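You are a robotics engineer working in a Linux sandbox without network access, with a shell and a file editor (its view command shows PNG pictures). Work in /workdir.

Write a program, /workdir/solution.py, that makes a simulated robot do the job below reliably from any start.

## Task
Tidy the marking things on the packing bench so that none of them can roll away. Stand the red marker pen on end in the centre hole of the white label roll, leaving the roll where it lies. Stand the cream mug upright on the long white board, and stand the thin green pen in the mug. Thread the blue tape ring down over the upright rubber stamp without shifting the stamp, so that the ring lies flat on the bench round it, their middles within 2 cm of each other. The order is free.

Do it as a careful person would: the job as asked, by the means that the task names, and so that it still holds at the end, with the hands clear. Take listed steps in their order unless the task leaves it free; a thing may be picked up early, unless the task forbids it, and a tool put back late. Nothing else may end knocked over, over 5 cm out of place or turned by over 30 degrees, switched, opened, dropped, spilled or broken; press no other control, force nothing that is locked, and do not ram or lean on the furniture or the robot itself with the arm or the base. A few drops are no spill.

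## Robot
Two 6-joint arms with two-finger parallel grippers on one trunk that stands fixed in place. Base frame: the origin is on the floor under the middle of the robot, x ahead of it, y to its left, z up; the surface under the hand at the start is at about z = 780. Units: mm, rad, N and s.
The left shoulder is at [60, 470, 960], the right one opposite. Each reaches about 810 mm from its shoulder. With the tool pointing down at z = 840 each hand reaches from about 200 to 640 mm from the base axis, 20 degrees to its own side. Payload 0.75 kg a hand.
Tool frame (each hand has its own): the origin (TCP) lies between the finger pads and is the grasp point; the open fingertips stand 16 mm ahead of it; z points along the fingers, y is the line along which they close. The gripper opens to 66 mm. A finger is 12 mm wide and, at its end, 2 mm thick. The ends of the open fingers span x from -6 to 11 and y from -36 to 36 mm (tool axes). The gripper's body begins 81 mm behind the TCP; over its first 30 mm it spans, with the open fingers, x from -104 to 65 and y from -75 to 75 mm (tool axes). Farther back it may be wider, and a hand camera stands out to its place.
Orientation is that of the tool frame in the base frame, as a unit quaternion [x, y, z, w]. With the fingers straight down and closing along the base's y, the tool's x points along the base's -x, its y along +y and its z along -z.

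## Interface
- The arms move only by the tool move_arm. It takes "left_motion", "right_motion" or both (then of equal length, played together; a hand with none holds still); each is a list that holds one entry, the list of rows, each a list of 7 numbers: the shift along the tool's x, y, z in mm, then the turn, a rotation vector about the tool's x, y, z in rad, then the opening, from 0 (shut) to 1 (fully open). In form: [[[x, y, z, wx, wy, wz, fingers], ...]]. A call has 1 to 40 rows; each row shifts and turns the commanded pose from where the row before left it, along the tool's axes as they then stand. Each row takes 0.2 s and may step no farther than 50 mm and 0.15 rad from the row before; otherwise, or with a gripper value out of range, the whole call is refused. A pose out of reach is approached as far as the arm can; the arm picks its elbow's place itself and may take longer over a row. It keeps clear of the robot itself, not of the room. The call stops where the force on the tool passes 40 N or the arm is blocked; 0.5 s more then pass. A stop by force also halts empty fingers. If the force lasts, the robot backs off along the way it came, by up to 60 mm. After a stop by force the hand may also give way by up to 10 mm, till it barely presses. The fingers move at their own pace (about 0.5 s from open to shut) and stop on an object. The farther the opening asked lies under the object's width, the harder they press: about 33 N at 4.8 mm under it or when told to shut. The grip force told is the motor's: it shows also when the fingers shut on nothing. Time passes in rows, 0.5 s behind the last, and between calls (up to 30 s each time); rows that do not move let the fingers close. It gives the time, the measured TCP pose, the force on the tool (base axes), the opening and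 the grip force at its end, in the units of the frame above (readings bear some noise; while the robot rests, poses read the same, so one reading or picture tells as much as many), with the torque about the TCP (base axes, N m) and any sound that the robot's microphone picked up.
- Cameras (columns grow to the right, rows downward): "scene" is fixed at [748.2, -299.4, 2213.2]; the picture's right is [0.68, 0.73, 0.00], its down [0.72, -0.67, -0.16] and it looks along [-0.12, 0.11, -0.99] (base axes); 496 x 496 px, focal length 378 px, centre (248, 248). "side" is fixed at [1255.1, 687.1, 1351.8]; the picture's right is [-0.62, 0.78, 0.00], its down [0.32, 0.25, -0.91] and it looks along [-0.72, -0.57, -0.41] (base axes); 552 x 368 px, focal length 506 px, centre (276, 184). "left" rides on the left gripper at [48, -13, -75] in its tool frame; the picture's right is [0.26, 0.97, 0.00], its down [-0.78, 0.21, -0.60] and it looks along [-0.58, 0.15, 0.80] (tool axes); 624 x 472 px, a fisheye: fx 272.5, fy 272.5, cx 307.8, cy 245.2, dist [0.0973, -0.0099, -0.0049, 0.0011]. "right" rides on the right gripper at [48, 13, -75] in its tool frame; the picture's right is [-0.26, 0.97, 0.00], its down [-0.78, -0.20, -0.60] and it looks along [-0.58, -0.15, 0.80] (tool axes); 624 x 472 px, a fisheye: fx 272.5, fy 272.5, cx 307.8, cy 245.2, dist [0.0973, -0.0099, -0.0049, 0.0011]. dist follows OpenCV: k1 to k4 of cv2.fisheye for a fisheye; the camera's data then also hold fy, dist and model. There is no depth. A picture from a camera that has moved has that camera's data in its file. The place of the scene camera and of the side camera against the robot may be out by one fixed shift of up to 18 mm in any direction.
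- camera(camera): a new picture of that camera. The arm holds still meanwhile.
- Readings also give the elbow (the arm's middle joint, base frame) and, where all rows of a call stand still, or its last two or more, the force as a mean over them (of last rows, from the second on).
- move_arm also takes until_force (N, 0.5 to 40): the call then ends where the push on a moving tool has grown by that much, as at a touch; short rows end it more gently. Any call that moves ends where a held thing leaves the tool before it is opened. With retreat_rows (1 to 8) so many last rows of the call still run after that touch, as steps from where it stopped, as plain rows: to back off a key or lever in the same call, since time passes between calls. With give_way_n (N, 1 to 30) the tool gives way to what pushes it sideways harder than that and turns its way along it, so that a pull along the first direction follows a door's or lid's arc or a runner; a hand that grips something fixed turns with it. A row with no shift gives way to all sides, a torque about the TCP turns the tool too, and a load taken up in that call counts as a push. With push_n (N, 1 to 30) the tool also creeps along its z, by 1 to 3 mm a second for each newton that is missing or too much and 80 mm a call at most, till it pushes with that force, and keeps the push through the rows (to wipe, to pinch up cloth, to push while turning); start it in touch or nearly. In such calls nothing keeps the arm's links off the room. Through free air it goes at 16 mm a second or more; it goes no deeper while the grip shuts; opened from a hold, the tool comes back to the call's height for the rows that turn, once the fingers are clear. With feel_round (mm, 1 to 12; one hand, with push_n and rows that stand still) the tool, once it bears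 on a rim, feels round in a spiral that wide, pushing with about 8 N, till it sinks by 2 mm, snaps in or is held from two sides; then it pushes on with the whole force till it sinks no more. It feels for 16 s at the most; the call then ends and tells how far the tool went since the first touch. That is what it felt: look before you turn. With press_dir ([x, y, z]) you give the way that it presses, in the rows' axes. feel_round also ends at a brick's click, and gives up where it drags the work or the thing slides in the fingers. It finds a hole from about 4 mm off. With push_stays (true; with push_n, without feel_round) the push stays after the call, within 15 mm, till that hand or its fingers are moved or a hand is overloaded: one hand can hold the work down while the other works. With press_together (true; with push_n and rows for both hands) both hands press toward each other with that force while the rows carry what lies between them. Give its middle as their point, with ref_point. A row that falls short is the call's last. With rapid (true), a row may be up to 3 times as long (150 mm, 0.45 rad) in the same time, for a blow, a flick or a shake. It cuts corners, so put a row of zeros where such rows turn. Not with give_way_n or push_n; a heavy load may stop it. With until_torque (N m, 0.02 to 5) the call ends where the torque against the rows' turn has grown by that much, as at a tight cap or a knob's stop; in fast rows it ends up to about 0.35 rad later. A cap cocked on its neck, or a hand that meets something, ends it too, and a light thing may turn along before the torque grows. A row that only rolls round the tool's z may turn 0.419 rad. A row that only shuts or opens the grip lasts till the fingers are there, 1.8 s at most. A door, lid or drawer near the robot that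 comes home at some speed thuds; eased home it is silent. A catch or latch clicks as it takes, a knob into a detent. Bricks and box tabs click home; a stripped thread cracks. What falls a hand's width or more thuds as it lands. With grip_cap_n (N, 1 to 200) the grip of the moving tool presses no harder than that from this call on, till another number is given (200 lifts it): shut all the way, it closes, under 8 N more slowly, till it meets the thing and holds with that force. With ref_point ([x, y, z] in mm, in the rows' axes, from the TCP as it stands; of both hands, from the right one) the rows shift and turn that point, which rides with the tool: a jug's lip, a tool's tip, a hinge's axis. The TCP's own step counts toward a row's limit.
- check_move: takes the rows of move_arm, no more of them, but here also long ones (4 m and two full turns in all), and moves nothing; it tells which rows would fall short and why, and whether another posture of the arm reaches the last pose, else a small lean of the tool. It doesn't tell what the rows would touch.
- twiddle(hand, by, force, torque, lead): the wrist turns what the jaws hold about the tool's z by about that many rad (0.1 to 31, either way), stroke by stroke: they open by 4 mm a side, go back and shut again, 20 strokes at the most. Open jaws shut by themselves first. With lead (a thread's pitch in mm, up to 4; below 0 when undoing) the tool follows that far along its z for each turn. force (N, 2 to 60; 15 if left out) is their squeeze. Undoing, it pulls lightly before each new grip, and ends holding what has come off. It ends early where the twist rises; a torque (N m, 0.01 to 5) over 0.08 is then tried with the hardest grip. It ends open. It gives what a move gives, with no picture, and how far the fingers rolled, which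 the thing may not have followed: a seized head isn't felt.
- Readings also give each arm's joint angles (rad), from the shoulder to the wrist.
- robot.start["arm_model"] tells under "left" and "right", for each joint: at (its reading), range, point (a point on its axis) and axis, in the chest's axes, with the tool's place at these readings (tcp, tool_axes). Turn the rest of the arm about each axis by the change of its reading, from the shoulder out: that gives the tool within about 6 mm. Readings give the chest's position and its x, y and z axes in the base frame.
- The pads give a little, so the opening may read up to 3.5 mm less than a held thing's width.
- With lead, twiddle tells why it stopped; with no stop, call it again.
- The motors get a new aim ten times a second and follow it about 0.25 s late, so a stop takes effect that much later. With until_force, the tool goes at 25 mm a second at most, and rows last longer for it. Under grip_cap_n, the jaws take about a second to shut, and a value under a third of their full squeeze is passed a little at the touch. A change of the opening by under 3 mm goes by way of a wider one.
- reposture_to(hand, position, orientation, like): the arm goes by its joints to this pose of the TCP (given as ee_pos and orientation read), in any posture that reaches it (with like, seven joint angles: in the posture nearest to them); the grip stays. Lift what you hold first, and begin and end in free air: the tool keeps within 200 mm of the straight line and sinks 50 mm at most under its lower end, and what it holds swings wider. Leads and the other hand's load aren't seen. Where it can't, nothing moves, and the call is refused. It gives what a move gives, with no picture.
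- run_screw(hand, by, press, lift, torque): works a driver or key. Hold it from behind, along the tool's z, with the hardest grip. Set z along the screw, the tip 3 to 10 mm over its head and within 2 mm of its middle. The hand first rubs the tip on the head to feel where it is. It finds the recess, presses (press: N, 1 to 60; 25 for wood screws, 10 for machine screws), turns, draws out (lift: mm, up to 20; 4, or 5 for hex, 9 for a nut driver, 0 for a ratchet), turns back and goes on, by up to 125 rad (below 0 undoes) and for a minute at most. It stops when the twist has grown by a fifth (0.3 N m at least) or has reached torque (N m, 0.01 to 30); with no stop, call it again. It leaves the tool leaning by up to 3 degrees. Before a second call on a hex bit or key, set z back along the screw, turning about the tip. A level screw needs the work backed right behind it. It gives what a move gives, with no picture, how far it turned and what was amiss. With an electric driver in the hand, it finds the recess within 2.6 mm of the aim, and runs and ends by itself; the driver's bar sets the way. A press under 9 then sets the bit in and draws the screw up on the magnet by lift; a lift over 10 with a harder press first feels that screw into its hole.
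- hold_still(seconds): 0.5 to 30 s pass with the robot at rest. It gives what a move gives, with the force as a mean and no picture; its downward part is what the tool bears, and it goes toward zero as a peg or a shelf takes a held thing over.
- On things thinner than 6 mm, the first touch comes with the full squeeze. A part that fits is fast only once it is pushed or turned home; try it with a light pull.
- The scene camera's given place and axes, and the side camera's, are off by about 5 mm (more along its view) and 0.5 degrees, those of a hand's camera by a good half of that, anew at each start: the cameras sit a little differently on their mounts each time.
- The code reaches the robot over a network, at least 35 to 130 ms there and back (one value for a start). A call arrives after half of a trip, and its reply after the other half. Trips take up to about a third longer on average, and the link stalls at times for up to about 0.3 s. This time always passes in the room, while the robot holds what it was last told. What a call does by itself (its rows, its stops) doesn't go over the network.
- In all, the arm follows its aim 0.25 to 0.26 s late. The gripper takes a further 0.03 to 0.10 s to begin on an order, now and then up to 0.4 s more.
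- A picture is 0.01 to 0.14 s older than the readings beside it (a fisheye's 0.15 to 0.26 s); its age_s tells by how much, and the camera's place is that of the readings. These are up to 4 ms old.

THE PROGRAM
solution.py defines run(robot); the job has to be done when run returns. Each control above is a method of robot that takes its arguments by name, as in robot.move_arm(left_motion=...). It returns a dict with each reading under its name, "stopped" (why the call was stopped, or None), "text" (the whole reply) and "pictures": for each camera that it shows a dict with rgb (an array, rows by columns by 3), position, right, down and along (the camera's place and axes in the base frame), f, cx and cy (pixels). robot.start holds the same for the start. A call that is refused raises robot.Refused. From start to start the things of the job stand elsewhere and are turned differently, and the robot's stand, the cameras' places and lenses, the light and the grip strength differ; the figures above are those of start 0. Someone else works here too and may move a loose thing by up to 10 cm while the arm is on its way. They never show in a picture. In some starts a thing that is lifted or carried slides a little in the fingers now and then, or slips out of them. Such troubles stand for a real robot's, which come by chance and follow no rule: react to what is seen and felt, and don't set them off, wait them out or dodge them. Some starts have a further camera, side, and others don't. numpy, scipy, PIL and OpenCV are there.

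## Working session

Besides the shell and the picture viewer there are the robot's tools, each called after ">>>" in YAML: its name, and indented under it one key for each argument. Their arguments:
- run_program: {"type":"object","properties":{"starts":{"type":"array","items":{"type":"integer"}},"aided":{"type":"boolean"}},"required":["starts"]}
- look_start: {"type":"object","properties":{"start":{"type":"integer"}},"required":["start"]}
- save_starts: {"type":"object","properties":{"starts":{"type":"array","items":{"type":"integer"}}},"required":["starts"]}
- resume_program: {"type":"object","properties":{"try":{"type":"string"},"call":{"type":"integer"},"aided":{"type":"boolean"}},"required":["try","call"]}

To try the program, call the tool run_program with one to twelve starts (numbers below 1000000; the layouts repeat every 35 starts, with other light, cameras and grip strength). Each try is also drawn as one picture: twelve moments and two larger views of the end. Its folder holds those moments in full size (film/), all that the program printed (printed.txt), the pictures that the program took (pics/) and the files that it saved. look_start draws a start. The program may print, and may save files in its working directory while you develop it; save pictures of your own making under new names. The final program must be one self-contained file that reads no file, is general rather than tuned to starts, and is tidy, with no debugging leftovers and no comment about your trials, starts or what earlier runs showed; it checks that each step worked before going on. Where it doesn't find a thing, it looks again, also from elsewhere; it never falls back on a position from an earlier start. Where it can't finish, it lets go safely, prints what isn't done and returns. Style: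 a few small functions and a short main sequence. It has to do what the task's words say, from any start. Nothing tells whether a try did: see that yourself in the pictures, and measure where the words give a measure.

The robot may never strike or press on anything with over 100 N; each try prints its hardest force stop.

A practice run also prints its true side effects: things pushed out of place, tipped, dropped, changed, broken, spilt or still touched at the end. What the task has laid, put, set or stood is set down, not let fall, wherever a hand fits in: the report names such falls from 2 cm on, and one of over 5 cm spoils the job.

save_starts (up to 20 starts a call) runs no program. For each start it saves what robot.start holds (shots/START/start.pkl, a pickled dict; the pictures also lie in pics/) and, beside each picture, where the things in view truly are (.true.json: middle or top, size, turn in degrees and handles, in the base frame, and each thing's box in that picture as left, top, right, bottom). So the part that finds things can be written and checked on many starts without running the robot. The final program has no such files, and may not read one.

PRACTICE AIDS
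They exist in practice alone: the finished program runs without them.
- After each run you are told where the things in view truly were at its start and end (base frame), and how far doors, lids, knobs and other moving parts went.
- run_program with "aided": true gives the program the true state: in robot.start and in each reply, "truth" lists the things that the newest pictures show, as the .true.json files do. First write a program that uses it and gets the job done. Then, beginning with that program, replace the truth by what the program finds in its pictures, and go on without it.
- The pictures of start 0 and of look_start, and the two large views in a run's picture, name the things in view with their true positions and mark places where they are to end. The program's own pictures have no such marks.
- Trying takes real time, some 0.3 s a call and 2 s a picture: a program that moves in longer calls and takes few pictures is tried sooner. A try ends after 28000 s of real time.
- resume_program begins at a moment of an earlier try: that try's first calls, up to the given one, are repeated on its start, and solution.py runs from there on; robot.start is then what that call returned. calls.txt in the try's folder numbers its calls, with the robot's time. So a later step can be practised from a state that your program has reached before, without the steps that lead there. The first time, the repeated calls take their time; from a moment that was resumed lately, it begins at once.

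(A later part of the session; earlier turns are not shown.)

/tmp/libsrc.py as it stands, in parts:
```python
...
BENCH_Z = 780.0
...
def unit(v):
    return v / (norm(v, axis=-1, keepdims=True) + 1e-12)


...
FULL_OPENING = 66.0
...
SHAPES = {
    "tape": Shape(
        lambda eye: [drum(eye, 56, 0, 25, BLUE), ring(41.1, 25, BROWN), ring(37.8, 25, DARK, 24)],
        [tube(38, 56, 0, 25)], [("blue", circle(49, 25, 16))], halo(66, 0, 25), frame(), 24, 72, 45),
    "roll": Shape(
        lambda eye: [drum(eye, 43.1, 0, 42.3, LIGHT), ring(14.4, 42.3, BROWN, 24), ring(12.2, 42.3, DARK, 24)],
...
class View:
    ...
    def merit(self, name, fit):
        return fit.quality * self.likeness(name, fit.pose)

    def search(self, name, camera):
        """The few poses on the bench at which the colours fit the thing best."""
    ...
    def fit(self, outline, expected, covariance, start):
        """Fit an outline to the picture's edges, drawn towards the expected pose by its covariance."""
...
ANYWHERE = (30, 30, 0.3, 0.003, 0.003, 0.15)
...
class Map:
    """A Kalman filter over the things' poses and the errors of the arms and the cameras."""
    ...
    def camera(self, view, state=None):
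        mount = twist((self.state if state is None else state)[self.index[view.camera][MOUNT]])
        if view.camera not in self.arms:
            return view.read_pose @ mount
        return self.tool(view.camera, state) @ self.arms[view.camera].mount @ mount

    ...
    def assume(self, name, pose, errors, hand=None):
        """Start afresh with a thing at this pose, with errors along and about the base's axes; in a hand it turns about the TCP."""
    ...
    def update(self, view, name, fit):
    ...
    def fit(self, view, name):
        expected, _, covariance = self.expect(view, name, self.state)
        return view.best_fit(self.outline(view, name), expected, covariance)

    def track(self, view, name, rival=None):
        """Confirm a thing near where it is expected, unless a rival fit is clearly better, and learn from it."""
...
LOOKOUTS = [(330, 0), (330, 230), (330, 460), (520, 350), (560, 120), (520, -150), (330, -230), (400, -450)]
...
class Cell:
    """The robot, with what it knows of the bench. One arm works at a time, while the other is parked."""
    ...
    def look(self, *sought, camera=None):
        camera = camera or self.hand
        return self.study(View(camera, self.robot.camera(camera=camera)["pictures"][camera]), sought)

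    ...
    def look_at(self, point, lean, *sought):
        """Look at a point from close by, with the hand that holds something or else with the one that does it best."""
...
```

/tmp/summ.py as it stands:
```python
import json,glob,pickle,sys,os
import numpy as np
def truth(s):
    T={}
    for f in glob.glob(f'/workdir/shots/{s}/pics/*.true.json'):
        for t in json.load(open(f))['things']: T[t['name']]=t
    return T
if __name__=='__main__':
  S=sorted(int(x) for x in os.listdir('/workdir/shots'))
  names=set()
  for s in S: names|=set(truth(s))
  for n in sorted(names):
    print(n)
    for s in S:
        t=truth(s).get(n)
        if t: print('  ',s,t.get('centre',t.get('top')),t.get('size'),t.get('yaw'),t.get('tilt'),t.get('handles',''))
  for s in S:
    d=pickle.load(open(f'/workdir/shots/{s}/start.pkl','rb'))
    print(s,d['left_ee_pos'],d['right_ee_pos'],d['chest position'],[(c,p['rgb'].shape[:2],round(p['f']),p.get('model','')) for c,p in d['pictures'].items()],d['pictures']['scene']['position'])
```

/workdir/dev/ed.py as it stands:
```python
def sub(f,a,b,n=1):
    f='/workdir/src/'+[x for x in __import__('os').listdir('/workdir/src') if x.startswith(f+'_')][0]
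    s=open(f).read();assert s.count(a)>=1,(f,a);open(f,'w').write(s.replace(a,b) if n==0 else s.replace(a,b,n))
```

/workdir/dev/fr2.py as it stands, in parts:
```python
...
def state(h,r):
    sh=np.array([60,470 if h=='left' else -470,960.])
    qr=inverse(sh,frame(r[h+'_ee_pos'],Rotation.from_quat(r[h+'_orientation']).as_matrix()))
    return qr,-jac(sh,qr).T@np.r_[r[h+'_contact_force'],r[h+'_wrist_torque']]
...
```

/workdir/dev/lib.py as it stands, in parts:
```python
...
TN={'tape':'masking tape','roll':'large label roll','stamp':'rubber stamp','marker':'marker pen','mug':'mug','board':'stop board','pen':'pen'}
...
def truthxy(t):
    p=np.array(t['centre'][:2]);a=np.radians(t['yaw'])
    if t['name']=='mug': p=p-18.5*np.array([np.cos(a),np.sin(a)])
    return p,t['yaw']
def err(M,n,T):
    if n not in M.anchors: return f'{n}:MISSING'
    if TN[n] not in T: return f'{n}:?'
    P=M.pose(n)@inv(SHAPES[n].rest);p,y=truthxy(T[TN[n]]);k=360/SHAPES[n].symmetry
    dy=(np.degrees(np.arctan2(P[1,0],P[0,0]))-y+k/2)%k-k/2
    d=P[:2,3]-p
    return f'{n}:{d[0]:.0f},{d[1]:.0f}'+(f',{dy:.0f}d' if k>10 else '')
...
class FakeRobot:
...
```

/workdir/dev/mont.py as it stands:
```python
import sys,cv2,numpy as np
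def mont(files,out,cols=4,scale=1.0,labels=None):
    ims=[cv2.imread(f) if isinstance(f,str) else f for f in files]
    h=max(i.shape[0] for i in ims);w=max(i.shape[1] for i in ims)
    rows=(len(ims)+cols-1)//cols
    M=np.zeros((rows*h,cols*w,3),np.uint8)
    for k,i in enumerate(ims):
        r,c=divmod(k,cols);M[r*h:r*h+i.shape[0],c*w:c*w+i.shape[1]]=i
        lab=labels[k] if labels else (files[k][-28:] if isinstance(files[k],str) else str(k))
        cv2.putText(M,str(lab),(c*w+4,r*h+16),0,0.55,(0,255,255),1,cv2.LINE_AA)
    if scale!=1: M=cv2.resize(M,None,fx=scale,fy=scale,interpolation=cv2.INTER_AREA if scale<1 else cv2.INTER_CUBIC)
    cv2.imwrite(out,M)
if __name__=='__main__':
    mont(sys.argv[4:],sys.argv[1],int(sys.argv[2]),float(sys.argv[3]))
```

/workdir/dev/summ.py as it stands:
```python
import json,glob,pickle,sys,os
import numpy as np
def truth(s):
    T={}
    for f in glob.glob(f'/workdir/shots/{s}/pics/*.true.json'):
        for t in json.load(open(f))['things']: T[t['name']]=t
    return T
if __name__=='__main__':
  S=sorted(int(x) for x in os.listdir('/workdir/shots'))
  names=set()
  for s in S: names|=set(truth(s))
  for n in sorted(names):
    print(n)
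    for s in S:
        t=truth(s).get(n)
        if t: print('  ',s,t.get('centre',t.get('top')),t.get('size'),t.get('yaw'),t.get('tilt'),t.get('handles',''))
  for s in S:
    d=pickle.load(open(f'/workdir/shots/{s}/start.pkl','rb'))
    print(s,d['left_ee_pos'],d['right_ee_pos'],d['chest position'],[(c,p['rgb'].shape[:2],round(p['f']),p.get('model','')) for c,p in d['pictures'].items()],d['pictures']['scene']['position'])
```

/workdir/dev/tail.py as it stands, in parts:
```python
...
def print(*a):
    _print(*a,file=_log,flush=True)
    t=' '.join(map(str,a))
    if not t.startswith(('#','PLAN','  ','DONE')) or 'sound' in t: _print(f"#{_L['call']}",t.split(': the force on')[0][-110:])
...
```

```bash
cd /workdir && head -c 3500 runs/022_start36/log.txt; echo; python3 dev/log.py 022_start36 8 24 | cut -c1-200;  python3 dev/log.py 022_start36 48 64 | cut -c1-200; cat dev/t_plan.py dev/rl.py dev/rq.py
```

```text
#0 LOOK0 scene ['tape', 'roll', 'stamp', 'marker', 'mug', 'board', 'pen'] 6.9s fing=None | tape q1.0 [ 12.6 -13.7   0.5] tilt 0/0 | roll q0.98 [ 14.2 -15.8   0. ] tilt 0/0 | stamp q0.81 at [501.4 -34.5 819. ] tilt 0 | marker q1.0 [ 13.8 -18.1  -0.2] tilt 90/0 | mug q0.96 [ 14.8 -17.1   0.5] tilt 0/0 | board q0.99 [ 11.6 -16.4   0. ] tilt 0/0 | pen q1.0 [ 12.7 -16.7  -0. ] tilt 90/0 MISSED 
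#0 LOOK1 left ['tape', 'roll', 'stamp', 'marker', 'mug', 'board', 'pen'] 8.5s fing=1.0 | roll q0.97 [  4.7 -12.9  -0.1] tilt 0/0 | stamp q0.92 at [494.8 -34.8 819.1] tilt 0 | marker q0.92 [  2.9 -14.1  -0.2] tilt 90/0 | mug q0.95 [  4.8 -13.2   0.6] tilt 0/0 | board q0.96 [  3.1 -14.4   0. ] tilt 0/0 | pen q0.87 [  3.7 -13.8  -0. ] tilt 90/0 MISSED ['tape']
#0 LOOK2 right ['tape', 'roll', 'stamp', 'marker', 'mug', 'board', 'pen'] 6.2s fing=1.0 | tape q1.0 [  7.7 -12.2   0.5] tilt 0/0 | stamp q0.87 at [495.5 -31.2 819.1] tilt 0 | board q0.58 [  229.2 -1009.3    -0. ] tilt 0/0 MISSED ['roll', 'marker', 'mug', 'pen']
#1 t=23.9 r inspect/look_at/use/park/travel n=7 p=[272.4, -556.9, 1034.2] F=[11.4, -3.4, 3.6] w=66.0 gf=0.0  
#2 t=25.8 l prepare/prepare/inspect/look_at/travel n=6 p=[392.3, 467.8, 1058.0] F=[0.5, -0.7, 3.5] w=66.0 gf=0.0  
#3 LOOK3 left ['mug'] 2.7s fing=1.0 | roll q1.0 [  3.2 -10.7  -0.2] tilt 0/0 | stamp q0.92 at [495.1 -32.8 819.1] tilt 0 | marker q0.89 [  0.5 -11.4  -0.3] tilt 90/0 | mug q0.88 [  1.3 -10.7   0.7] tilt 0/0 | pen q0.95 [  2.5 -12.1  -0. ] tilt 90/0 MISSED 
PLAN none left board 5.4s
PLAN none right board 0.0s
PLAN none left board 3.8s
PLAN none right board 3.7s
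PLAN none left board 3.3s
PLAN none right board 3.7s
PLAN none left board 5.0s
PLAN none right board 4.2s
PLAN none left board 4.3s
PLAN none right board 3.0s
PLAN none left board 3.5s
PLAN none right board 4.8s
PLAN none left board 3.2s
PLAN none right board 4.1s
PLAN none left board 3.8s
PLAN none right board 3.3s
PLAN none left board 3.7s
PLAN none right board 4.2s
PLAN none left board 4.0s
PLAN none right board 5.6s
PLAN none left board 2.9s
PLAN none right board 5.9s
PLAN none left board 4.4s
PLAN none right board 5.6s
PLAN none left board 2.6s
PLAN none right board 2.5s
PLAN none left board 3.3s
PLAN none right board 5.3s
PLAN none left board 3.5s
PLAN none right board 5.5s
PLAN none left board 2.7s
PLAN none right board 5.0s
PLAN none left board 3.2s
PLAN none right board 4.8s
PLAN none left board 4.3s
PLAN none right board 4.5s
PLAN none left board 2.4s
PLAN none right board 4.4s
PLAN none left board 3.7s
PLAN none right board 4.1s
PLAN none left board 2.7s
PLAN none right board 5.7s
PLAN none left board 2.5s
PLAN none right board 5.0s
PLAN none left board 2.3s
PLAN none right board 5.1s
PLAN none left board 1.8s
PLAN none right board 3.7s
PLAN none left board 2.6s
PLAN none right board 3.6s
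PLAN none left board 3.2s
PLAN none right board 4.9s
PLAN none left board 4.5s
PLAN none right board 3.2s
PLAN none left board 5.6s
PLAN none right board 2.8s
PLAN none left board 1.9s
PLAN none right board 6.1s
PLAN none left board 2.1s
PLAN none right board 6.1s
PLAN none left board 2.2s
PLAN none right board 1.4s
PLAN none left board 2.6s
PLAN none right board 4.6s
PLAN none left board 2.1s
PLAN none right board 6.2s
PLAN none left board 3.4s
PLAN none right board 5.8s
PLAN none left board 2.7s
PLAN none right board 4.9s
PLAN none left board 3.4s
PLAN none right board 1.6s
PLAN none left board 1.7s
PLAN none right board 4.5s
PLAN none left board 2.4s
PLAN none right 
#8 l insp/use/park/travel p[270,566,1047] F[11,3,6] w=66.0 
#9 r prepare/prepare/insp/travel p[313,-204,970] F[-8,-10,-1] w=66.0 
#10 LOOK6 right ['tape'] f0.97 tape q1.0 [3.9 -7.1 0.6] tilt 0/0|stamp q0.92 [3.9 -7.1 0.3] tilt 0/0
PLAN none left stamp 0.0s
PLAN right stamp 4.35 lean 20 [0.56 0.35 2.12 0.48 0.81 0.99] grip [1. -1. 20.] -> [493. -29. 801.] 20 [0.72 0.97 0.91 0.28 1.02 2.25] 0.3s
#11 r pick/approach/travel p[318,-238,885] F[12,7,-3] w=29.9 
#12 LOOK7 right [] f0.8 tape q0.99 [2. -5.8 0.6] tilt 0/0 
#13 r pick/approach/settle/move p[304,-230,830] F[2,0,6] w=29.9  miss [2.8 -2.4 -0.6]
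#14 LOOK8 right [] f0.58 tape q0.99 [1. -5.4 0.6] tilt 0/0 
#15 r pick/approach/settle/move p[300,-228,831] F[12,6,-6] w=29.9  miss [-0.3 0.3 0.2]
#16 r pick/approach/move p[300,-228,799] F[4,2,6] w=29.9  miss [-0.4 0.6 0.6]
#17 LOOK9 right [] fNone tape q1.0 [0.4 -5.2 0.6] tilt 0/0 
#18 r pick/grip p[299,-228,798] F[3,-2,10] w=46.9 
While trying to thread the tape ring over the stamp: the tape is not in the hand
#19 r empty_hand/let_go/grip p[298,-228,798] F[0,-1,8] w=45.1 
#20 r empty_hand/let_go/rise/move p[299,-226,897] F[0,-1,-10] w=45.5  miss [0.8 1.1 -1.6]
DONE? tape False
#21 r prepare/prepare/insp/travel p[324,-252,984] F[0,2,-9] w=45.5 
#22 LOOK10 right ['tape'] f1.0 tape q1.0 [0.5 -5.6 0.5] tilt 1/0|stamp q0.95 [0.4 -5. 0.3] tilt 0/0
PLAN none left stamp 0.0s
PLAN right stamp 4.26 lean 20 [0.58 0.34 2.14 0.48 0.8 1.] grip [1. -1. 20.] -> [489. -26. 800.] 20 [0.73 0.97 0.92 0.28 1.02 2.26] 0.3s
#23 r pick/approach/travel p[315,-244,881] F[2,1,7] w=29.7 
#24 LOOK11 right [] f0.77 tape q0.99 [0.1 -5.4 0.7] tilt 1/0 
#48 l prepare/prepare/insp/travel p[423,313,980] F[-14,8,-6] w=66.0 
#49 LOOK21 left ['marker'] f0.88 roll q1.0 [-0.7 -2.9 -0.4] tilt 0/0|marker q0.83 [-1.2 -3.8 -0.4] tilt 90/0
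PLAN left roll 4.3 lean -10 [-0.33 0.37 2.06 0.14 0.87 -2.59] grip [-9. 0. 35.] -> [412. 206. 882.] -100 [-0.19 0.89 1.71 -1.53 1.8 2.59] 1.2s
PLAN none right roll 0.0s
#50 l pick/approach/travel p[390,370,885] F[14,-7,-2] w=40.9 
#51 LOOK22 left [] f0.92 marker q1.0 [-1.4 -3.3 -0.2] tilt 90/0
#52 l pick/approach/settle/move p[380,381,832] F[2,-2,6] w=40.9  miss [0.4 1.1 0.5]
#53 LOOK23 left [] f0.8 marker q0.93 [-1.6 -3.1 -0.1] tilt 90/0
#54 l pick/approach/move p[380,381,799] F[4,-1,7] w=40.9  miss [0.9 -0.1 -0.4]
#55 LOOK24 left [] f0.68 marker q1.0 [-1.4 -3. -0.1] tilt 90/0
#56 l pick/grip p[379,381,798] F[0,1,6] w=19.1 
#57 l pick/rise/move p[379,381,825] F[-2,2,-9] w=0.0  miss [-0.7 0.2 -1.3]
#58 LOOK25 left [] fNone marker* q1.0 [-1.4 -1.9 -0.7] tilt 89/36 
While trying to stand the marker in the roll: the marker is not in the hand
#59 l empty_hand/let_go/grip p[379,380,826] F[-1,0,-10] w=39.1 
#60 l empty_hand/let_go/rise/move p[380,381,926] F[1,1,-9] w=39.1  miss [-0.1 1.1 -0.7]
DONE? marker False
#61 l prepare/prepare/insp/travel p[377,383,982] F[14,-3,3] w=39.1 
#62 LOOK26 left ['marker'] f0.92 roll q1.0 [-0.4 -1.9 -0.4] tilt 0/0|marker q1.0 [-0.1 -2.1 0.4] tilt 85/36
PLAN left roll 3.65 lean -15 [-0.36 0.38 2.02 0.18 0.96 -2.6] grip [-9. 0. 35.] -> [412. 206. 882.] -100 [-0.19 0.89 1.71 -1.53 1.8 2.59] 0.9s
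PLAN none right roll 0.0s
#63 l pick/approach/travel p[384,370,888] F[-13,6,-1] w=40.9 
#64 LOOK27 left [] f0.9 marker q1.0 [-0.5 -2.3 -0.3] tilt 86/36
from lib import *
from summ import truth
def tposes(T):
    P={}
    for n in SHAPES:
        if TN[n] in T:
            p,y=truthxy(T[TN[n]]);P[n]=frame([*p,780])@turn(Z,np.radians(y))@SHAPES[n].rest
    return P
def desc(T):
    return f'p{T[:3,3].round()} lean{np.degrees(np.arccos(-T[2,2]))*np.sign(T[2,0]):.0f}'
if __name__=='__main__':
  for s in map(int,sys.argv[2:]):
    P=tposes(truth(s));R=FakeRobot(s)
    if 'stamp' not in P: P['stamp']=frame([450,0,780])@turn(Z,np.pi/2)
    arms={h:Arm(R,h) for h in('left','right')}
    for n in sys.argv[1].split(','):
      for k in range(2):
        t=time.time();J=JOBS[n];oth={k:v for k,v in P.items() if k!=n}
        for G in(J.goal,on_bench(n,oth)):
            p=min([choose(a,P[n],J.grips,G,oth) for a in arms.values()],key=lambda p:p.cost)
            if p.grip is not None: break
        else: print(s,n,'NO PLAN');break
        goal=P.get(G.target,frame())@p.spot;a=arms[p.hand];A,B=P[n]@p.grip,goal@p.grip
        print(s,n,p.hand[0],'' if G.target else 'RELAY',round(p.cost,1),desc(A),'q3',inverse(a.shoulder,A)[2].round(2),'c',clearance(apply(A,finger_points(J.grips.approach)),oth,FURNITURE[1:]).round(),clearance(apply(A,BODY),oth).round(),'->',desc(B),inverse(a.shoulder,B),p.spot[:2,3].round(),'c',clearance(apply(B,finger_points(J.grips.release)),oth,FURNITURE[1:]).round(),clearance(apply(B,BODY),oth).round(),f'{time.time()-t:.1f}s')
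        P[n]=goal
        if G.target: break
"""rl.py RUN i j k ... : replay looks offline and draw them"""
from lib import *
def load(run):
    return pickle.load(open(glob.glob(f'/workdir/runs/{run}')[0]+'/looks.pkl','rb'))
def cell_of(s):
    s=copy.deepcopy(s);c=Cell.__new__(Cell);c.arms={}
    for h,d in s['arms'].items():
        a=Arm.__new__(Arm);vars(a).update(d);c.arms[h]=a
    c.map=Map(c.arms);vars(c.map).update(s['map'])
    return c,View(s['camera'],s['picture'])
def terr(M,n,truth):
    P=M.pose(n);t=[t for t in truth or [] if t['name']==TN[n]]
    c=apply(P,{'mug':[18.5,0,47.5],'tape':[0,0,12.5],'roll':[0,0,21],'stamp':[0,0,39],'board':[0,0,8]}.get(n,[0,0,0]))[0]
    return np.round(c-t[0]['centre'],1) if t else None
if __name__=='__main__':
    ims=[];labs=[]
    for a in sys.argv[1:]:
        if '_' in a: L=load(a);continue
        s=L[int(a)];c,v=cell_of(s);seen=c.study(v,s['sought'])
        print(a,s['call'],s['camera'],s['sought'],'was',s['seen'],'now',{n:terr(c.map,n,s['truth']) for n in seen})
        ims.append(draw(c.map,v));labs.append(f"{a} {' '.join(seen)}")
    mont(ims,'/workdir/view/a.png',min(3,len(ims)),1 if len(ims)>2 else 1.5,labs)
"""rq.py name RUN... : quality of tracking one thing in all hand looks"""
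from rl import *
n=sys.argv[1]
for r in sys.argv[2:]:
    o=[]
    for i,s in enumerate(load(r)):
        if s['camera']=='scene' or n not in s['map']['anchors']: continue
        c,v=cell_of(s);M=c.map;a=c.arms[v.camera];a.note(v.read_pose@inv(a.mount));M.drift(v.camera);M.calibrate_mount(v,a.width);v.hide_fingers(inv(M.camera(v))@M.tool(v.camera),a.width)
        if n in M.holder: M.assume(n,M.pose(n),IN_HAND,M.holder[n])
        f=M.fit(v,n)
        if f.information is not None and norm(f.pose[:3,3])<float(os.environ.get('D',350)): o.append(f"{i}:{f.quality*100:.0f}"+('' if f.good else '!'))
    print(r,' '.join(o))
```

View /workdir/runs/022_start36/film.png

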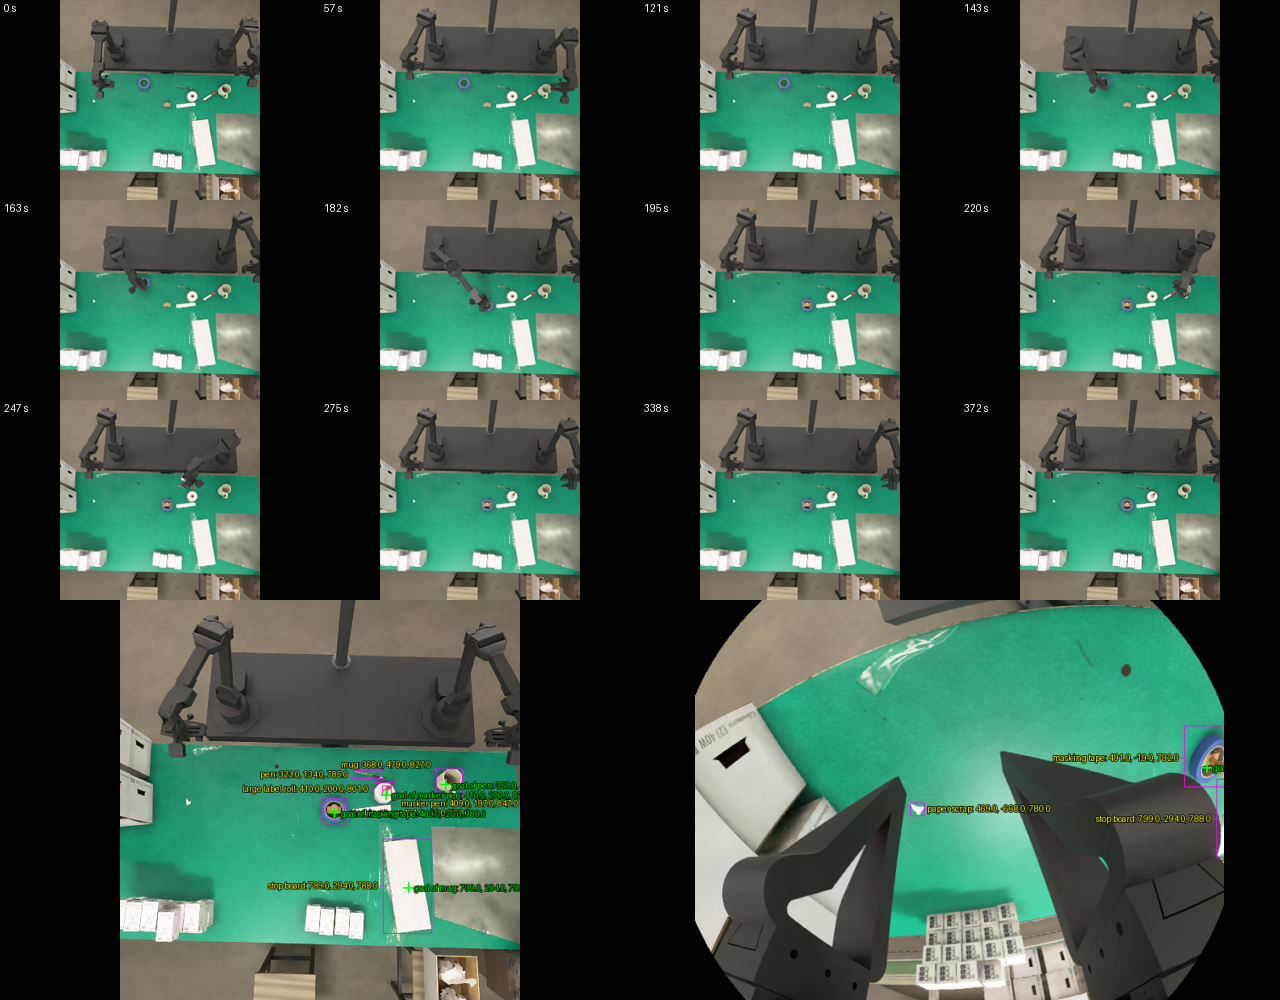

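```bash
cd /workdir && grep -h "grip\|pick/rise" runs/022_start36/log.txt | grep -v PLAN | cut -c1-170; grep -h "^#5[5-8]\|^#1[78]" runs/022_start36/log.txt | cut -c1-200; for r in runs/02[12]_*; do echo $r $(grep -h "pick/grip\|pick/rise" $r/log.txt | sed 's/.*w=\([0-9.]*\) gf=\([0-9.]*\).*/\1:\2/'); done; cd dev; python3 rl.py 022_start36 2 9 24 25 26 27
```

```text
#18 t=142.6 r <genexpr>/attempt/<lambda>/pick/grip n=2 p=[299.1, -227.9, 798.3] F=[3.0, -2.0, 9.5] w=46.9 gf=0.0  
#19 t=144.6 r <genexpr>/attempt/<lambda>/empty_hand/let_go/grip n=2 p=[298.4, -227.7, 797.6] F=[0.3, -1.0, 7.5] w=45.1 gf=0.0  
#29 t=162.5 r <genexpr>/attempt/<lambda>/pick/grip n=2 p=[299.8, -229.1, 798.9] F=[-2.0, -2.2, 7.2] w=47.1 gf=0.1  
#30 t=164.4 r <lambda>/pick/rise/move n=6 p=[299.4, -228.2, 825.7] F=[1.0, -0.2, -10.7] w=52.2 gf=0.0  
#43 t=183.1 r <genexpr>/attempt/<lambda>/place/let_go/grip n=2 p=[488.5, -16.0, 801.8] F=[9.5, 7.5, 3.8] w=45.3 gf=0.1  
#56 t=213.4 l <genexpr>/attempt/<lambda>/pick/grip n=2 p=[379.3, 381.2, 798.1] F=[-0.2, 0.8, 6.1] w=19.1 gf=25.4  
#57 t=215.3 l <lambda>/pick/rise/move n=6 p=[379.1, 380.6, 825.2] F=[-1.6, 1.5, -9.4] w=0.0 gf=15.1  
#59 t=217.2 l <genexpr>/attempt/<lambda>/empty_hand/let_go/grip n=2 p=[379.4, 380.2, 825.9] F=[-1.1, 0.0, -10.1] w=39.1 gf=0.1  
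#70 t=233.5 l <genexpr>/attempt/<lambda>/pick/grip n=2 p=[375.5, 380.1, 801.9] F=[4.4, -1.3, 7.1] w=17.0 gf=24.8  
#71 t=235.3 l <lambda>/pick/rise/move n=6 p=[374.7, 380.1, 827.7] F=[-2.1, 0.3, -11.1] w=17.0 gf=24.9  
#86 t=264.6 l <genexpr>/attempt/<lambda>/place/let_go/grip n=2 p=[394.5, 191.1, 878.2] F=[-0.4, 1.1, -0.6] w=39.8 gf=0.0  
#17 LOOK9 right [] 0.2s fing=None | tape q1.0 [ 0.4 -5.2  0.6] tilt 0/0 MISSED 
#18 t=142.6 r <genexpr>/attempt/<lambda>/pick/grip n=2 p=[299.1, -227.9, 798.3] F=[3.0, -2.0, 9.5] w=46.9 gf=0.0  
#55 LOOK24 left [] 0.2s fing=0.68 | marker q1.0 [-1.4 -3.  -0.1] tilt 90/0 | mug q1.0 [-0.1 -1.7  1. ] tilt 0/0 MISSED 
#56 t=213.4 l <genexpr>/attempt/<lambda>/pick/grip n=2 p=[379.3, 381.2, 798.1] F=[-0.2, 0.8, 6.1] w=19.1 gf=25.4  
#57 t=215.3 l <lambda>/pick/rise/move n=6 p=[379.1, 380.6, 825.2] F=[-1.6, 1.5, -9.4] w=0.0 gf=15.1  
#58 LOOK25 left [] 0.5s fing=None | marker* q1.0 [-1.4 -1.9 -0.7] tilt 89/36 MISSED 
runs/021_start12 5.2:32.6 5.3:32.8 11.1:32.9 11.1:32.9 53.0:0.0 53.0:0.0 15.5:32.8 15.5:33.1
runs/021_start13 5.9:24.0 5.9:24.2 11.1:24.1 11.1:23.9 51.3:0.0 51.3:0.0 15.7:24.0 15.7:23.6
runs/021_start37 6.2:24.2 6.2:23.6 11.5:23.7 11.5:24.1 53.8:0.1 54.0:0.1 15.7:24.3 15.7:23.7
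runs/021_start6 5.4:32.2 5.4:32.2 8.7:31.6 8.7:32.0 53.7:0.0 53.7:0.0 15.6:32.0 15.6:31.6
runs/021_start8 4.3:32.6 4.3:33.4 8.2:32.8 8.2:33.0 52.6:0.0 52.6:0.1 17.2:5.0 15.6:32.9 15.6:33.2
runs/021_start9 6.2:28.1 6.2:27.8 6.8:28.7 4.6:28.2 8.1:27.9 8.1:28.5 52.4:0.1 52.4:0.1 15.7:28.3 15.7:27.7 16.7:28.3 16.7:28.2
runs/022_start15 6.1:30.8 6.1:30.9 10.8:31.3 10.8:30.2 53.9:0.0 53.9:0.2 15.6:31.0 15.6:31.3
runs/022_start16 6.2:22.9 6.0:22.6 8.4:23.4 8.4:23.1 52.4:0.1 52.4:0.0 19.7:0.1 15.7:23.2 15.7:23.6
runs/022_start18 5.0:32.8 5.0:32.4 8.2:33.3 8.2:33.4 51.8:0.1 52.0:0.0 15.6:32.9 15.5:33.1 15.5:33.0
runs/022_start35 5.7:32.0 5.7:32.1 11.1:32.6 10.9:32.0 52.5:0.0 52.5:0.1 15.5:31.6 15.5:31.7
runs/022_start36 46.9:0.0 47.1:0.1 52.2:0.0 19.1:25.4 0.0:15.1 17.0:24.8 17.0:24.9
runs/022_start38 3.7:28.4 3.7:28.2 10.7:28.2 10.7:27.8 52.5:0.1 52.5:0.0 15.5:28.0 15.5:27.8
runs/022_start39 5.5:33.1 5.5:32.7 11.5:32.6 11.2:32.9 51.8:0.2 53.2:0.0 15.5:33.2 15.5:33.2
runs/022_start40 5.5:31.1 5.5:30.7 10.9:30.6 10.9:31.0 49.6:0.0 52.5:0.0 15.5:30.7 15.5:30.9
2 0 right ['tape', 'roll', 'stamp', 'marker', 'mug', 'board', 'pen'] was {'stamp', 'board', 'tape'} now {'stamp': None, 'board': array([  229.2, -1009.3,    -0. ]), 'tape': array([  7.7, -12.2,   0.5])}
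9 17 right [] was {'tape'} now {'tape': array([ 0.4, -5.2,  0.6])}
24 55 left [] was {'marker', 'mug'} now {'marker': array([-1.4, -3. , -0.1]), 'mug': array([-0.1, -1.7,  1. ])}
25 58 left [] was {'marker'} now {'marker': array([-1.4, -1.9, -0.7])}
26 62 left ['marker'] was {'pen', 'marker', 'roll', 'mug'} now {'pen': array([-2.1, -2.5, -0.1]), 'marker': array([-0.1, -2.1,  0.4]), 'mug': array([ 0.8, -1.8,  1. ]), 'roll': array([-0.4, -1.9, -0.4])}
27 64 left [] was {'marker', 'mug'} now {'marker': array([-0.5, -2.3, -0.3]), 'mug': array([ 0.2, -1.4,  1. ])}
```

View /workdir/view/a.png

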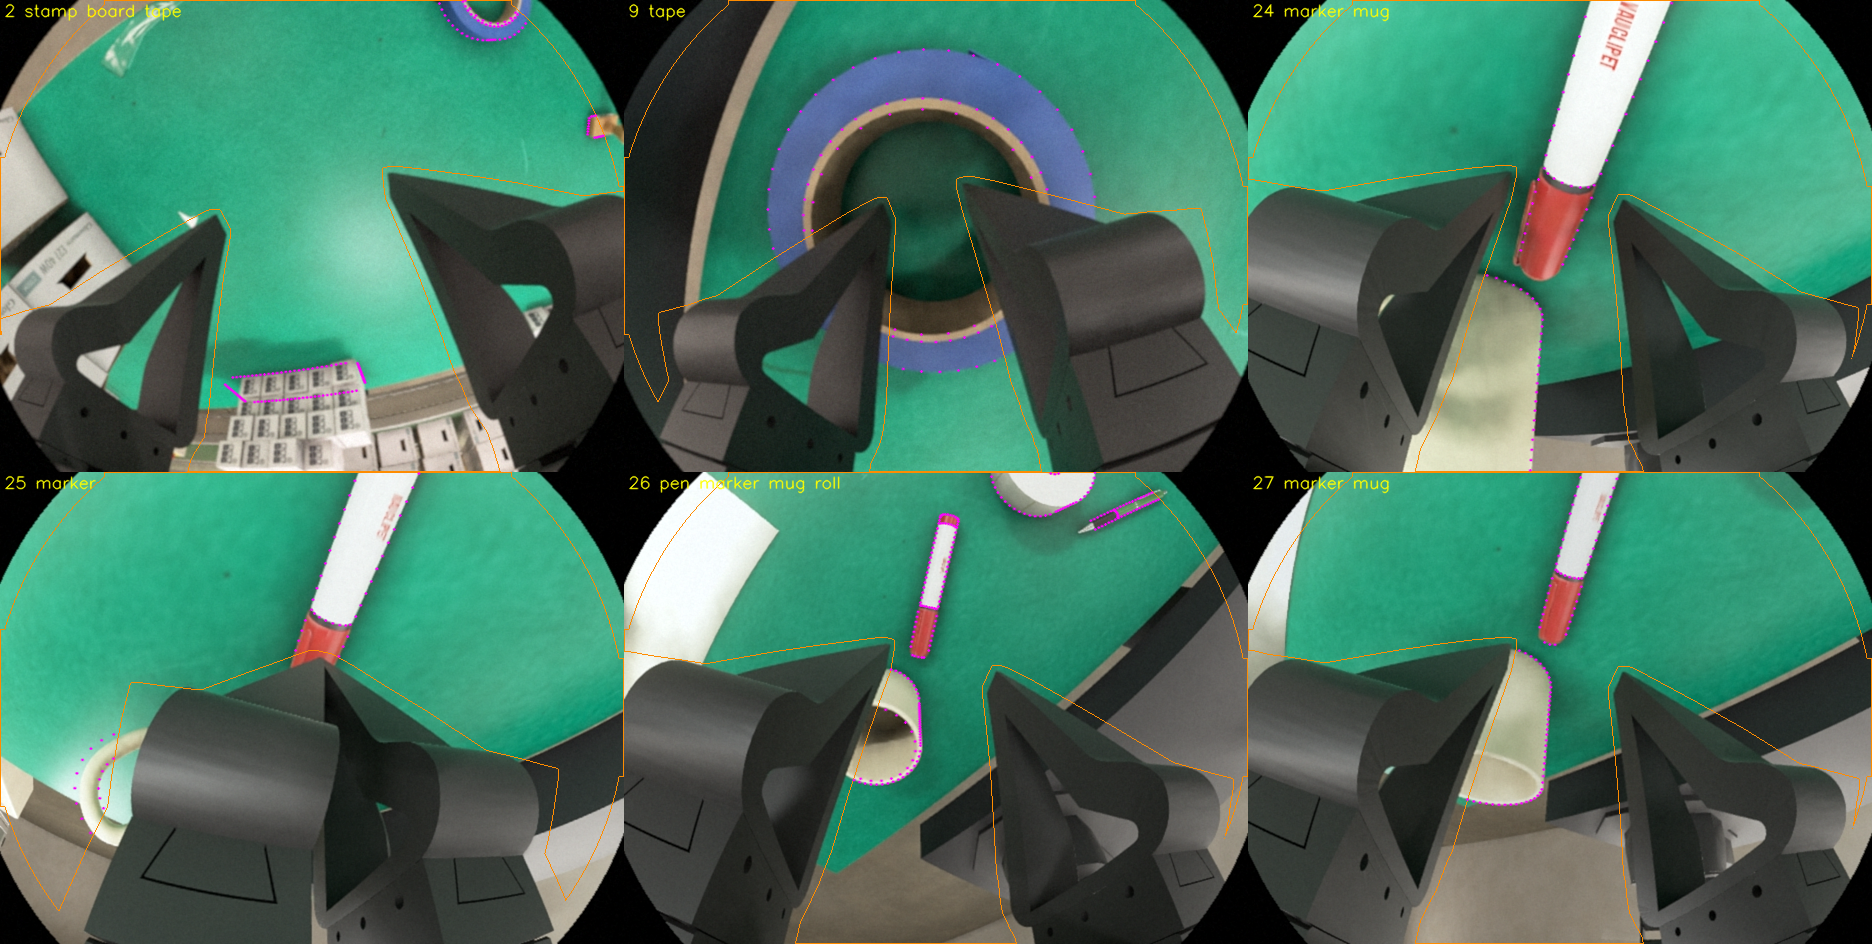

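```bash
cd /workdir && cp -r src src_v5 && cd dev && cat ed.py lib.py t_start.py && ls ../shots
```

```text
def sub(f,a,b,n=1):
    f='/workdir/src/'+[x for x in __import__('os').listdir('/workdir/src') if x.startswith(f+'_')][0]
    s=open(f).read();assert s.count(a)>=1,(f,a);open(f,'w').write(s.replace(a,b) if n==0 else s.replace(a,b,n))
import os;os.environ["OPENBLAS_NUM_THREADS"]="1"
import glob,pickle,json,sys,os,time
src=''.join(open(f).read() for f in sorted(glob.glob('/workdir/src/[a-z]_*.py')))
open('/tmp/libsrc.py','w').write(src)
exec(compile(src,'/tmp/libsrc.py','exec'))
np.set_printoptions(precision=2,suppress=True,linewidth=220)
from mont import mont
TN={'tape':'masking tape','roll':'large label roll','stamp':'rubber stamp','marker':'marker pen','mug':'mug','board':'stop board','pen':'pen'}
class FakeArm:
    def __init__(s,h,st):
        s.hand=h;m=st['arm_model'][h];s.shoulder=np.array(m['point'][1])+[0,0,960];s.play=np.zeros(6)
        s.mount=inv(frame(np.array(m['tcp'])+[0,0,960],Rotation.from_matrix(np.array(m['tool_axes']).T).as_matrix()))@View(h,st['pictures'][h]).read_pose;s.q=None
    def see(s,v,w=66):
        s.pose=v.read_pose@inv(s.mount);q=inverse(s.shoulder,s.pose)
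        if s.q is not None: s.play=np.clip(s.play+(q-s.q)/.01,-1,1)
        s.q=q
def truthxy(t):
    p=np.array(t['centre'][:2]);a=np.radians(t['yaw'])
    if t['name']=='mug': p=p-18.5*np.array([np.cos(a),np.sin(a)])
    return p,t['yaw']
def err(M,n,T):
    if n not in M.anchors: return f'{n}:MISSING'
    if TN[n] not in T: return f'{n}:?'
    P=M.pose(n)@inv(SHAPES[n].rest);p,y=truthxy(T[TN[n]]);k=360/SHAPES[n].symmetry
    dy=(np.degrees(np.arctan2(P[1,0],P[0,0]))-y+k/2)%k-k/2
    d=P[:2,3]-p
    return f'{n}:{d[0]:.0f},{d[1]:.0f}'+(f',{dy:.0f}d' if k>10 else '')
def draw(M,v,s=1):
    im=cv2.resize(v.picture['rgb'][...,::-1].copy(),None,fx=s,fy=s,interpolation=cv2.INTER_CUBIC)
    for c in cv2.findContours(cv2.resize((v.free>.5).astype('u1'),None,fx=s,fy=s),cv2.RETR_LIST,cv2.CHAIN_APPROX_NONE)[0]: cv2.polylines(im,[c],True,(0,140,255))
    for n in M.anchors:
        T=inv(M.camera(v))@M.pose(n);rows,_=M.outline(v,n)(T)
        for p in (v.project(apply(T,rows[:,:3]))+.5)*s-.5: cv2.circle(im,(int(p[0]*16),int(p[1]*16)),12,(255,0,255),-1,cv2.LINE_AA,4)
    return im
cv2.setNumThreads(1)
class FakeRobot:
    def __init__(s,n): s.start=pickle.load(open(f'/workdir/shots/{n}/start.pkl','rb'))
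from lib import *
from summ import truth
ims=[];_s=Cell.study
def st(c,v,so):
    t=time.time();got=_s(c,v,so)
    print(s,v.camera,' '.join(('' if n in got else '~')+err(c.map,n,T) for n in SHAPES),round(time.time()-t,1));ims.append(draw(c.map,v))
Cell.study=st
for s in map(int,sys.argv[1:]):
    T=truth(s);Cell(FakeRobot(s))
mont(ims[:9],'/workdir/view/a.png',3)
0
1
10
11
12
13
14
15
16
17
18
19
2
3
4
5
6
7
8
9
```

>>> save_starts:
  starts: [36,41,42,43,44,45,46,47,48,49,50,51,52,53,54,70,71,72,73,74]

```text
shots/36: start.pkl, pics/000_scene.true.json, pics/000_right.true.json, pics/000_left.true.json, pics/000_side.true.json
shots/41: start.pkl, pics/000_scene.true.json, pics/000_right.true.json, pics/000_left.true.json, pics/000_side.true.json
shots/42: start.pkl, pics/000_scene.true.json, pics/000_right.true.json, pics/000_left.true.json, pics/000_side.true.json
shots/43: start.pkl, pics/000_scene.true.json, pics/000_right.true.json, pics/000_left.true.json, pics/000_side.true.json
shots/44: start.pkl, pics/000_scene.true.json, pics/000_right.true.json, pics/000_left.true.json, pics/000_side.true.json
shots/45: start.pkl, pics/000_scene.true.json, pics/000_right.true.json, pics/000_left.true.json, pics/000_side.true.json
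shots/46: start.pkl, pics/000_scene.true.json, pics/000_right.true.json, pics/000_left.true.json, pics/000_side.true.json
shots/47: start.pkl, pics/000_scene.true.json, pics/000_right.true.json, pics/000_left.true.json, pics/000_side.true.json
shots/48: start.pkl, pics/000_scene.true.json, pics/000_right.true.json, pics/000_left.true.json, pics/000_side.true.json
shots/49: start.pkl, pics/000_scene.true.json, pics/000_right.true.json, pics/000_left.true.json, pics/000_side.true.json
shots/50: start.pkl, pics/000_scene.true.json, pics/000_right.true.json, pics/000_left.true.json, pics/000_side.true.json
shots/51: start.pkl, pics/000_scene.true.json, pics/000_right.true.json, pics/000_left.true.json, pics/000_side.true.json
shots/52: start.pkl, pics/000_scene.true.json, pics/000_right.true.json, pics/000_left.true.json, pics/000_side.true.json
shots/53: start.pkl, pics/000_scene.true.json, pics/000_right.true.json, pics/000_left.true.json, pics/000_side.true.json
shots/54: start.pkl, pics/000_scene.true.json, pics/000_right.true.json, pics/000_left.true.json, pics/000_side.true.json
shots/70: start.pkl, pics/000_scene.true.json, pics/000_right.true.json, pics/000_left.true.json, pics/000_side.true.json
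shots/71: start.pkl, pics/000_scene.true.json, pics/000_right.true.json, pics/000_left.true.json, pics/000_side.true.json
shots/72: start.pkl, pics/000_scene.true.json, pics/000_right.true.json, pics/000_left.true.json, pics/000_side.true.json
shots/73: start.pkl, pics/000_scene.true.json, pics/000_right.true.json, pics/000_left.true.json, pics/000_side.true.json
shots/74: start.pkl, pics/000_scene.true.json, pics/000_right.true.json, pics/000_left.true.json, pics/000_side.true.json
```

```bash
cd /workdir/dev && cat > /tmp/e.py <<'E'
from ed import sub
sub('c','''        spots = spots[unit(camera[:3, 3] - spots)[:, 2] > 0.3]
''','''        spots = spots[(unit(camera[:3, 3] - spots)[:, 2] > 0.3) & (norm(spots[:, :2], axis=1) < 1000)]
''')
sub('d','self.arms, self.anchors, self.holder = arms, {}, {}','self.arms, self.anchors, self.holder, self.merits = arms, {}, {}, {}')
sub('d','''        """Seek a thing anywhere on the bench; if it has moved, start afresh with it."""''','''        """Seek a thing anywhere on the bench; start afresh with it if it shows elsewhere about as clearly as before."""''')
sub('d','''        if name in self.anchors and self.track(view, name, fit):
            return True
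        if fit:
            self.state, self.covariance, self.anchors = trial.state, trial.covariance, trial.anchors
            self.update(view, name, fit)
        return bool(fit)
''','''        if name in self.anchors and self.track(view, name, fit):
            return True
        if not fit or name in self.anchors and view.merit(name, fit) < 0.8 * self.merits[name]:
            return False
        self.state, self.covariance, self.anchors = trial.state, trial.covariance, trial.anchors
        self.merits[name] = view.merit(name, fit)
        self.update(view, name, fit)
        return True
''')
sub('g','''        if name in self.map.anchors or name in self.look(name) or name in self.look(name, camera="scene"):
            return
        for x, y in LOOKOUTS:
            if name in self.look_at((x, y, BENCH_Z + 90), 0, name) or name in self.look(name, camera="scene"):
''','''        if name in self.map.anchors or name in self.look(name) | self.look(name, camera="scene"):
            return
        for x, y in LOOKOUTS:
            if name in self.look_at((x, y, BENCH_Z + 90), 0, name) | self.look(name, camera="scene"):
''')
sub('f','30, FULL_OPENING, 46, (47, 63.5))','30, FULL_OPENING, 46, (40, 63.5))')
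E
PYTHONPATH=. python3 /tmp/e.py
cat > t_merit.py <<'E'
from lib import *
from summ import truth
_f=Map.find
def f(M,v,n):
    o=[]
    for pose in v.search(n,M.camera(v)):
        t=copy.copy(M);t.state,t.covariance,t.anchors=M.state.copy(),M.covariance.copy(),dict(M.anchors)
        t.assume(n,pose,ANYWHERE);fit=t.fit(v,n)
        if fit.good and v.merit(n,fit)>.12 and TN[n] in T:
            P=M.camera(v)@fit.pose;p,y=truthxy(T[TN[n]]);o.append((norm(P[:2,3]-p)<40,v.merit(n,fit)))
    g=max([m for k,m in o if k],default=0);b=max([m for k,m in o if not k],default=0)
    R[n].append(f'{g*100:.0f}'+(f'!{b*100:.0f}' if b else ''))
    return _f(M,v,n)
Map.find=f
for s in map(int,sys.argv[1:]):
    T=truth(s);R={n:[] for n in SHAPES};c=Cell(FakeRobot(s))
    print(s,' '.join(f"{err(c.map,n,T)} [{' '.join(R[n])}]" for n in SHAPES),flush=True)
E
(timeout 570 python3 t_merit.py 36 41 42 43 44 45 46 47 48 49 > /tmp/m1.txt &  timeout 570 python3 t_merit.py 50 51 52 53 54 70 71 72 73 74 > /tmp/m2.txt; wait); cat /tmp/m1.txt /tmp/m2.txt
```

```text
36 tape:2,-12 [100 0 52] roll:2,-12 [75 63 0] stamp:? [0 0 0] marker:0,-13,-0d [96 93 0] mug:2,-12,-2d [91!49 94 0] board:-1,-14,0d [95 62!28 0] pen:1,-13,1d [59 84 0]
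41 tape:-2,-2 [100 0 100] roll:-3,-2 [88 84 0] stamp:-3,-2,0d [78 35 91] marker:-5,-1,1d [62 86 57] mug:-3,1,1d [79!43 20 0] board:-3,0,1d [68!37 62 0] pen:-2,-1,-0d [69 84 100]
42 tape:7,0 [100 0 66] roll:4,0 [91 79 0] stamp:5,0,1d [75 0 90] marker:4,-0,0d [91 85 99] mug:5,6,0d [70!52 17 0] board:7,3,0d [59 35!22 0] pen:5,1,1d [74 46 99]
43 tape:6,-7 [100 0 100] roll:6,-7 [97 76 0] stamp:6,-7,-0d [79 0 59] marker:5,-8,-0d [98 0 35] mug:6,-6,1d [83!49 94 40] board:4,-8,1d [59 0!21 0] pen:7,-9,1d [64 0 76]
44 tape:11,-6 [100 0 99] roll:10,-5 [55 73 0] stamp:11,-7,1d [75 78 56] marker:11,-4,-0d [65 88 90] mug:8,-5,1d [48!31 60 0] board:11,-5,-0d [74!27 55!27 54] pen:9,-7,1d [28 28 96]
45 tape:-3,1 [97 100 83] roll:-2,1 [100 77 0] stamp:-3,1,0d [93 75 87] marker:0,1,-0d [98 86 38] mug:-1,2,-0d [81!41 37 34] board:-2,-0,0d [84 50!27 52] pen:-2,3,-0d [75 82 100]
46 tape:-3,1 [99 0 52] roll:-2,1 [100!25 99 46] stamp:-3,1,1d [55 50 43] marker:-4,3,0d [73 75 47] mug:-1,4,-1d [58 53 67] board:-3,1,-0d [62 0!31 54] pen:-3,0,-0d [73 0 69]
47 tape:0,3 [95 46 48] roll:2,3 [97 0 0] stamp:1,3,-1d [84 29 0] marker:3,6,0d [0 85 84!23] mug:3,6,-1d [79 0 0] board:1,2,-0d [58 56 0!25] pen:0,4,-0d [64 61 64]
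48 tape:6,-1 [98 0!100 64] roll:4,-1 [92 0 0] stamp:? [0 0 0] marker:4,0,0d [91 87 0] mug:4,-2,1d [84!38 0 0] board:4,0,-0d [55 47 0] pen:6,-1,0d [61 99 0]
49 tape:3,-5 [71 0 87] roll:3,-5 [80 79 0] stamp:3,-5,1d [90!16 94 34] marker:2,-4,-1d [95 92 46] mug:4,-6,77d [66 25 0] board:5,-5,-0d [62 25!27 0] pen:2,-5,0d [25 85 85]
50 tape:6,2 [100 54 52] roll:2,2 [100!20 0 0] stamp:4,2,1d [79 28 32] marker:1,1,1d [89 91 94] mug:-1,6,1d [91 33 0] board:4,6,0d [72 52 52!33] pen:4,2,1d [66 63 87]
51 tape:2,1 [98 0 85] roll:0,2 [100!23 100 0] stamp:1,2,0d [95 78 95] marker:0,2,0d [0 62!13 90] mug:0,3,140d [57 54 0] board:-1,4,1d [100 41!30 56] pen:-0,0,1d [53 64 85]
52 tape:1,-1 [99 0 99] roll:4,-1 [99 75 42] stamp:2,-2,1d [89 0 34] marker:5,-0,-1d [69 0 0] mug:7,-0,-1d [82!39 70 36] board:4,-3,0d [62 35!29 62] pen:4,-2,-1d [65 0 91]
53 tape:8,-4 [100 0 73] roll:5,-4 [70 89 62] stamp:6,-4,1d [78!16 100 80] marker:4,-4,1d [63 86 68] mug:2,-4,-2d [39 0 0] board:6,-1,1d [65 44!26 60] pen:4,-5,1d [45 41 61]
54 tape:9,3 [98 0 89] roll:2,5 [73 0!17 0] stamp:7,3,2d [83 0!19 93] marker:1,3,1d [74 94 88] mug:-2,3,2d [85!50 58 0] board:2,9,1d [85 39!30 52] pen:7,1,1d [60 43 59]
70 tape:-1,-1 [100 95 0] roll:-2,-2 [100!29 76 0] stamp:-2,-2,0d [56 38 37] marker:-1,-1,0d [75 88 89] mug:-5,-1,-0d [75 0 0] board:-3,-0,-0d [81 58 45] pen:-1,-1,1d [89 36 98]
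71 tape:-0,-10 [100 0 52] roll:-2,-10 [86 85 0] stamp:? [0 0 0] marker:-3,-12,-0d [95 84 0] mug:-2,-10,-2d [83 92 0] board:-5,-11,0d [89 75 0] pen:-3,-12,1d [77 85 0]
72 tape:10,-1 [63 62!62 75] roll:7,1 [85 0 33] stamp:9,1,2d [85!15 66 67] marker:7,-2,1d [98 91 81] mug:5,0,2d [52!36 83 65] board:8,4,1d [63 35 61!32] pen:10,-1,1d [47 96 84]
73 tape:12,-5 [64 75 67] roll:9,-3 [96 0 0] stamp:12,-3,1d [72 0 83] marker:10,-5,1d [79 89 89] mug:6,-5,1d [78 59 49] board:6,-1,1d [54 47!14 0] pen:10,-3,1d [86 53 92]
74 tape:-3,-9 [63 0 0] roll:-2,-12 [96 0!72 0] stamp:? [0 0 0] marker:-1,-13,-1d [97 60 0] mug:-3,-11,1d [91 60 0] board:-5,-11,-0d [63 63 0] pen:-2,-10,1d [60 0!18 0]
```

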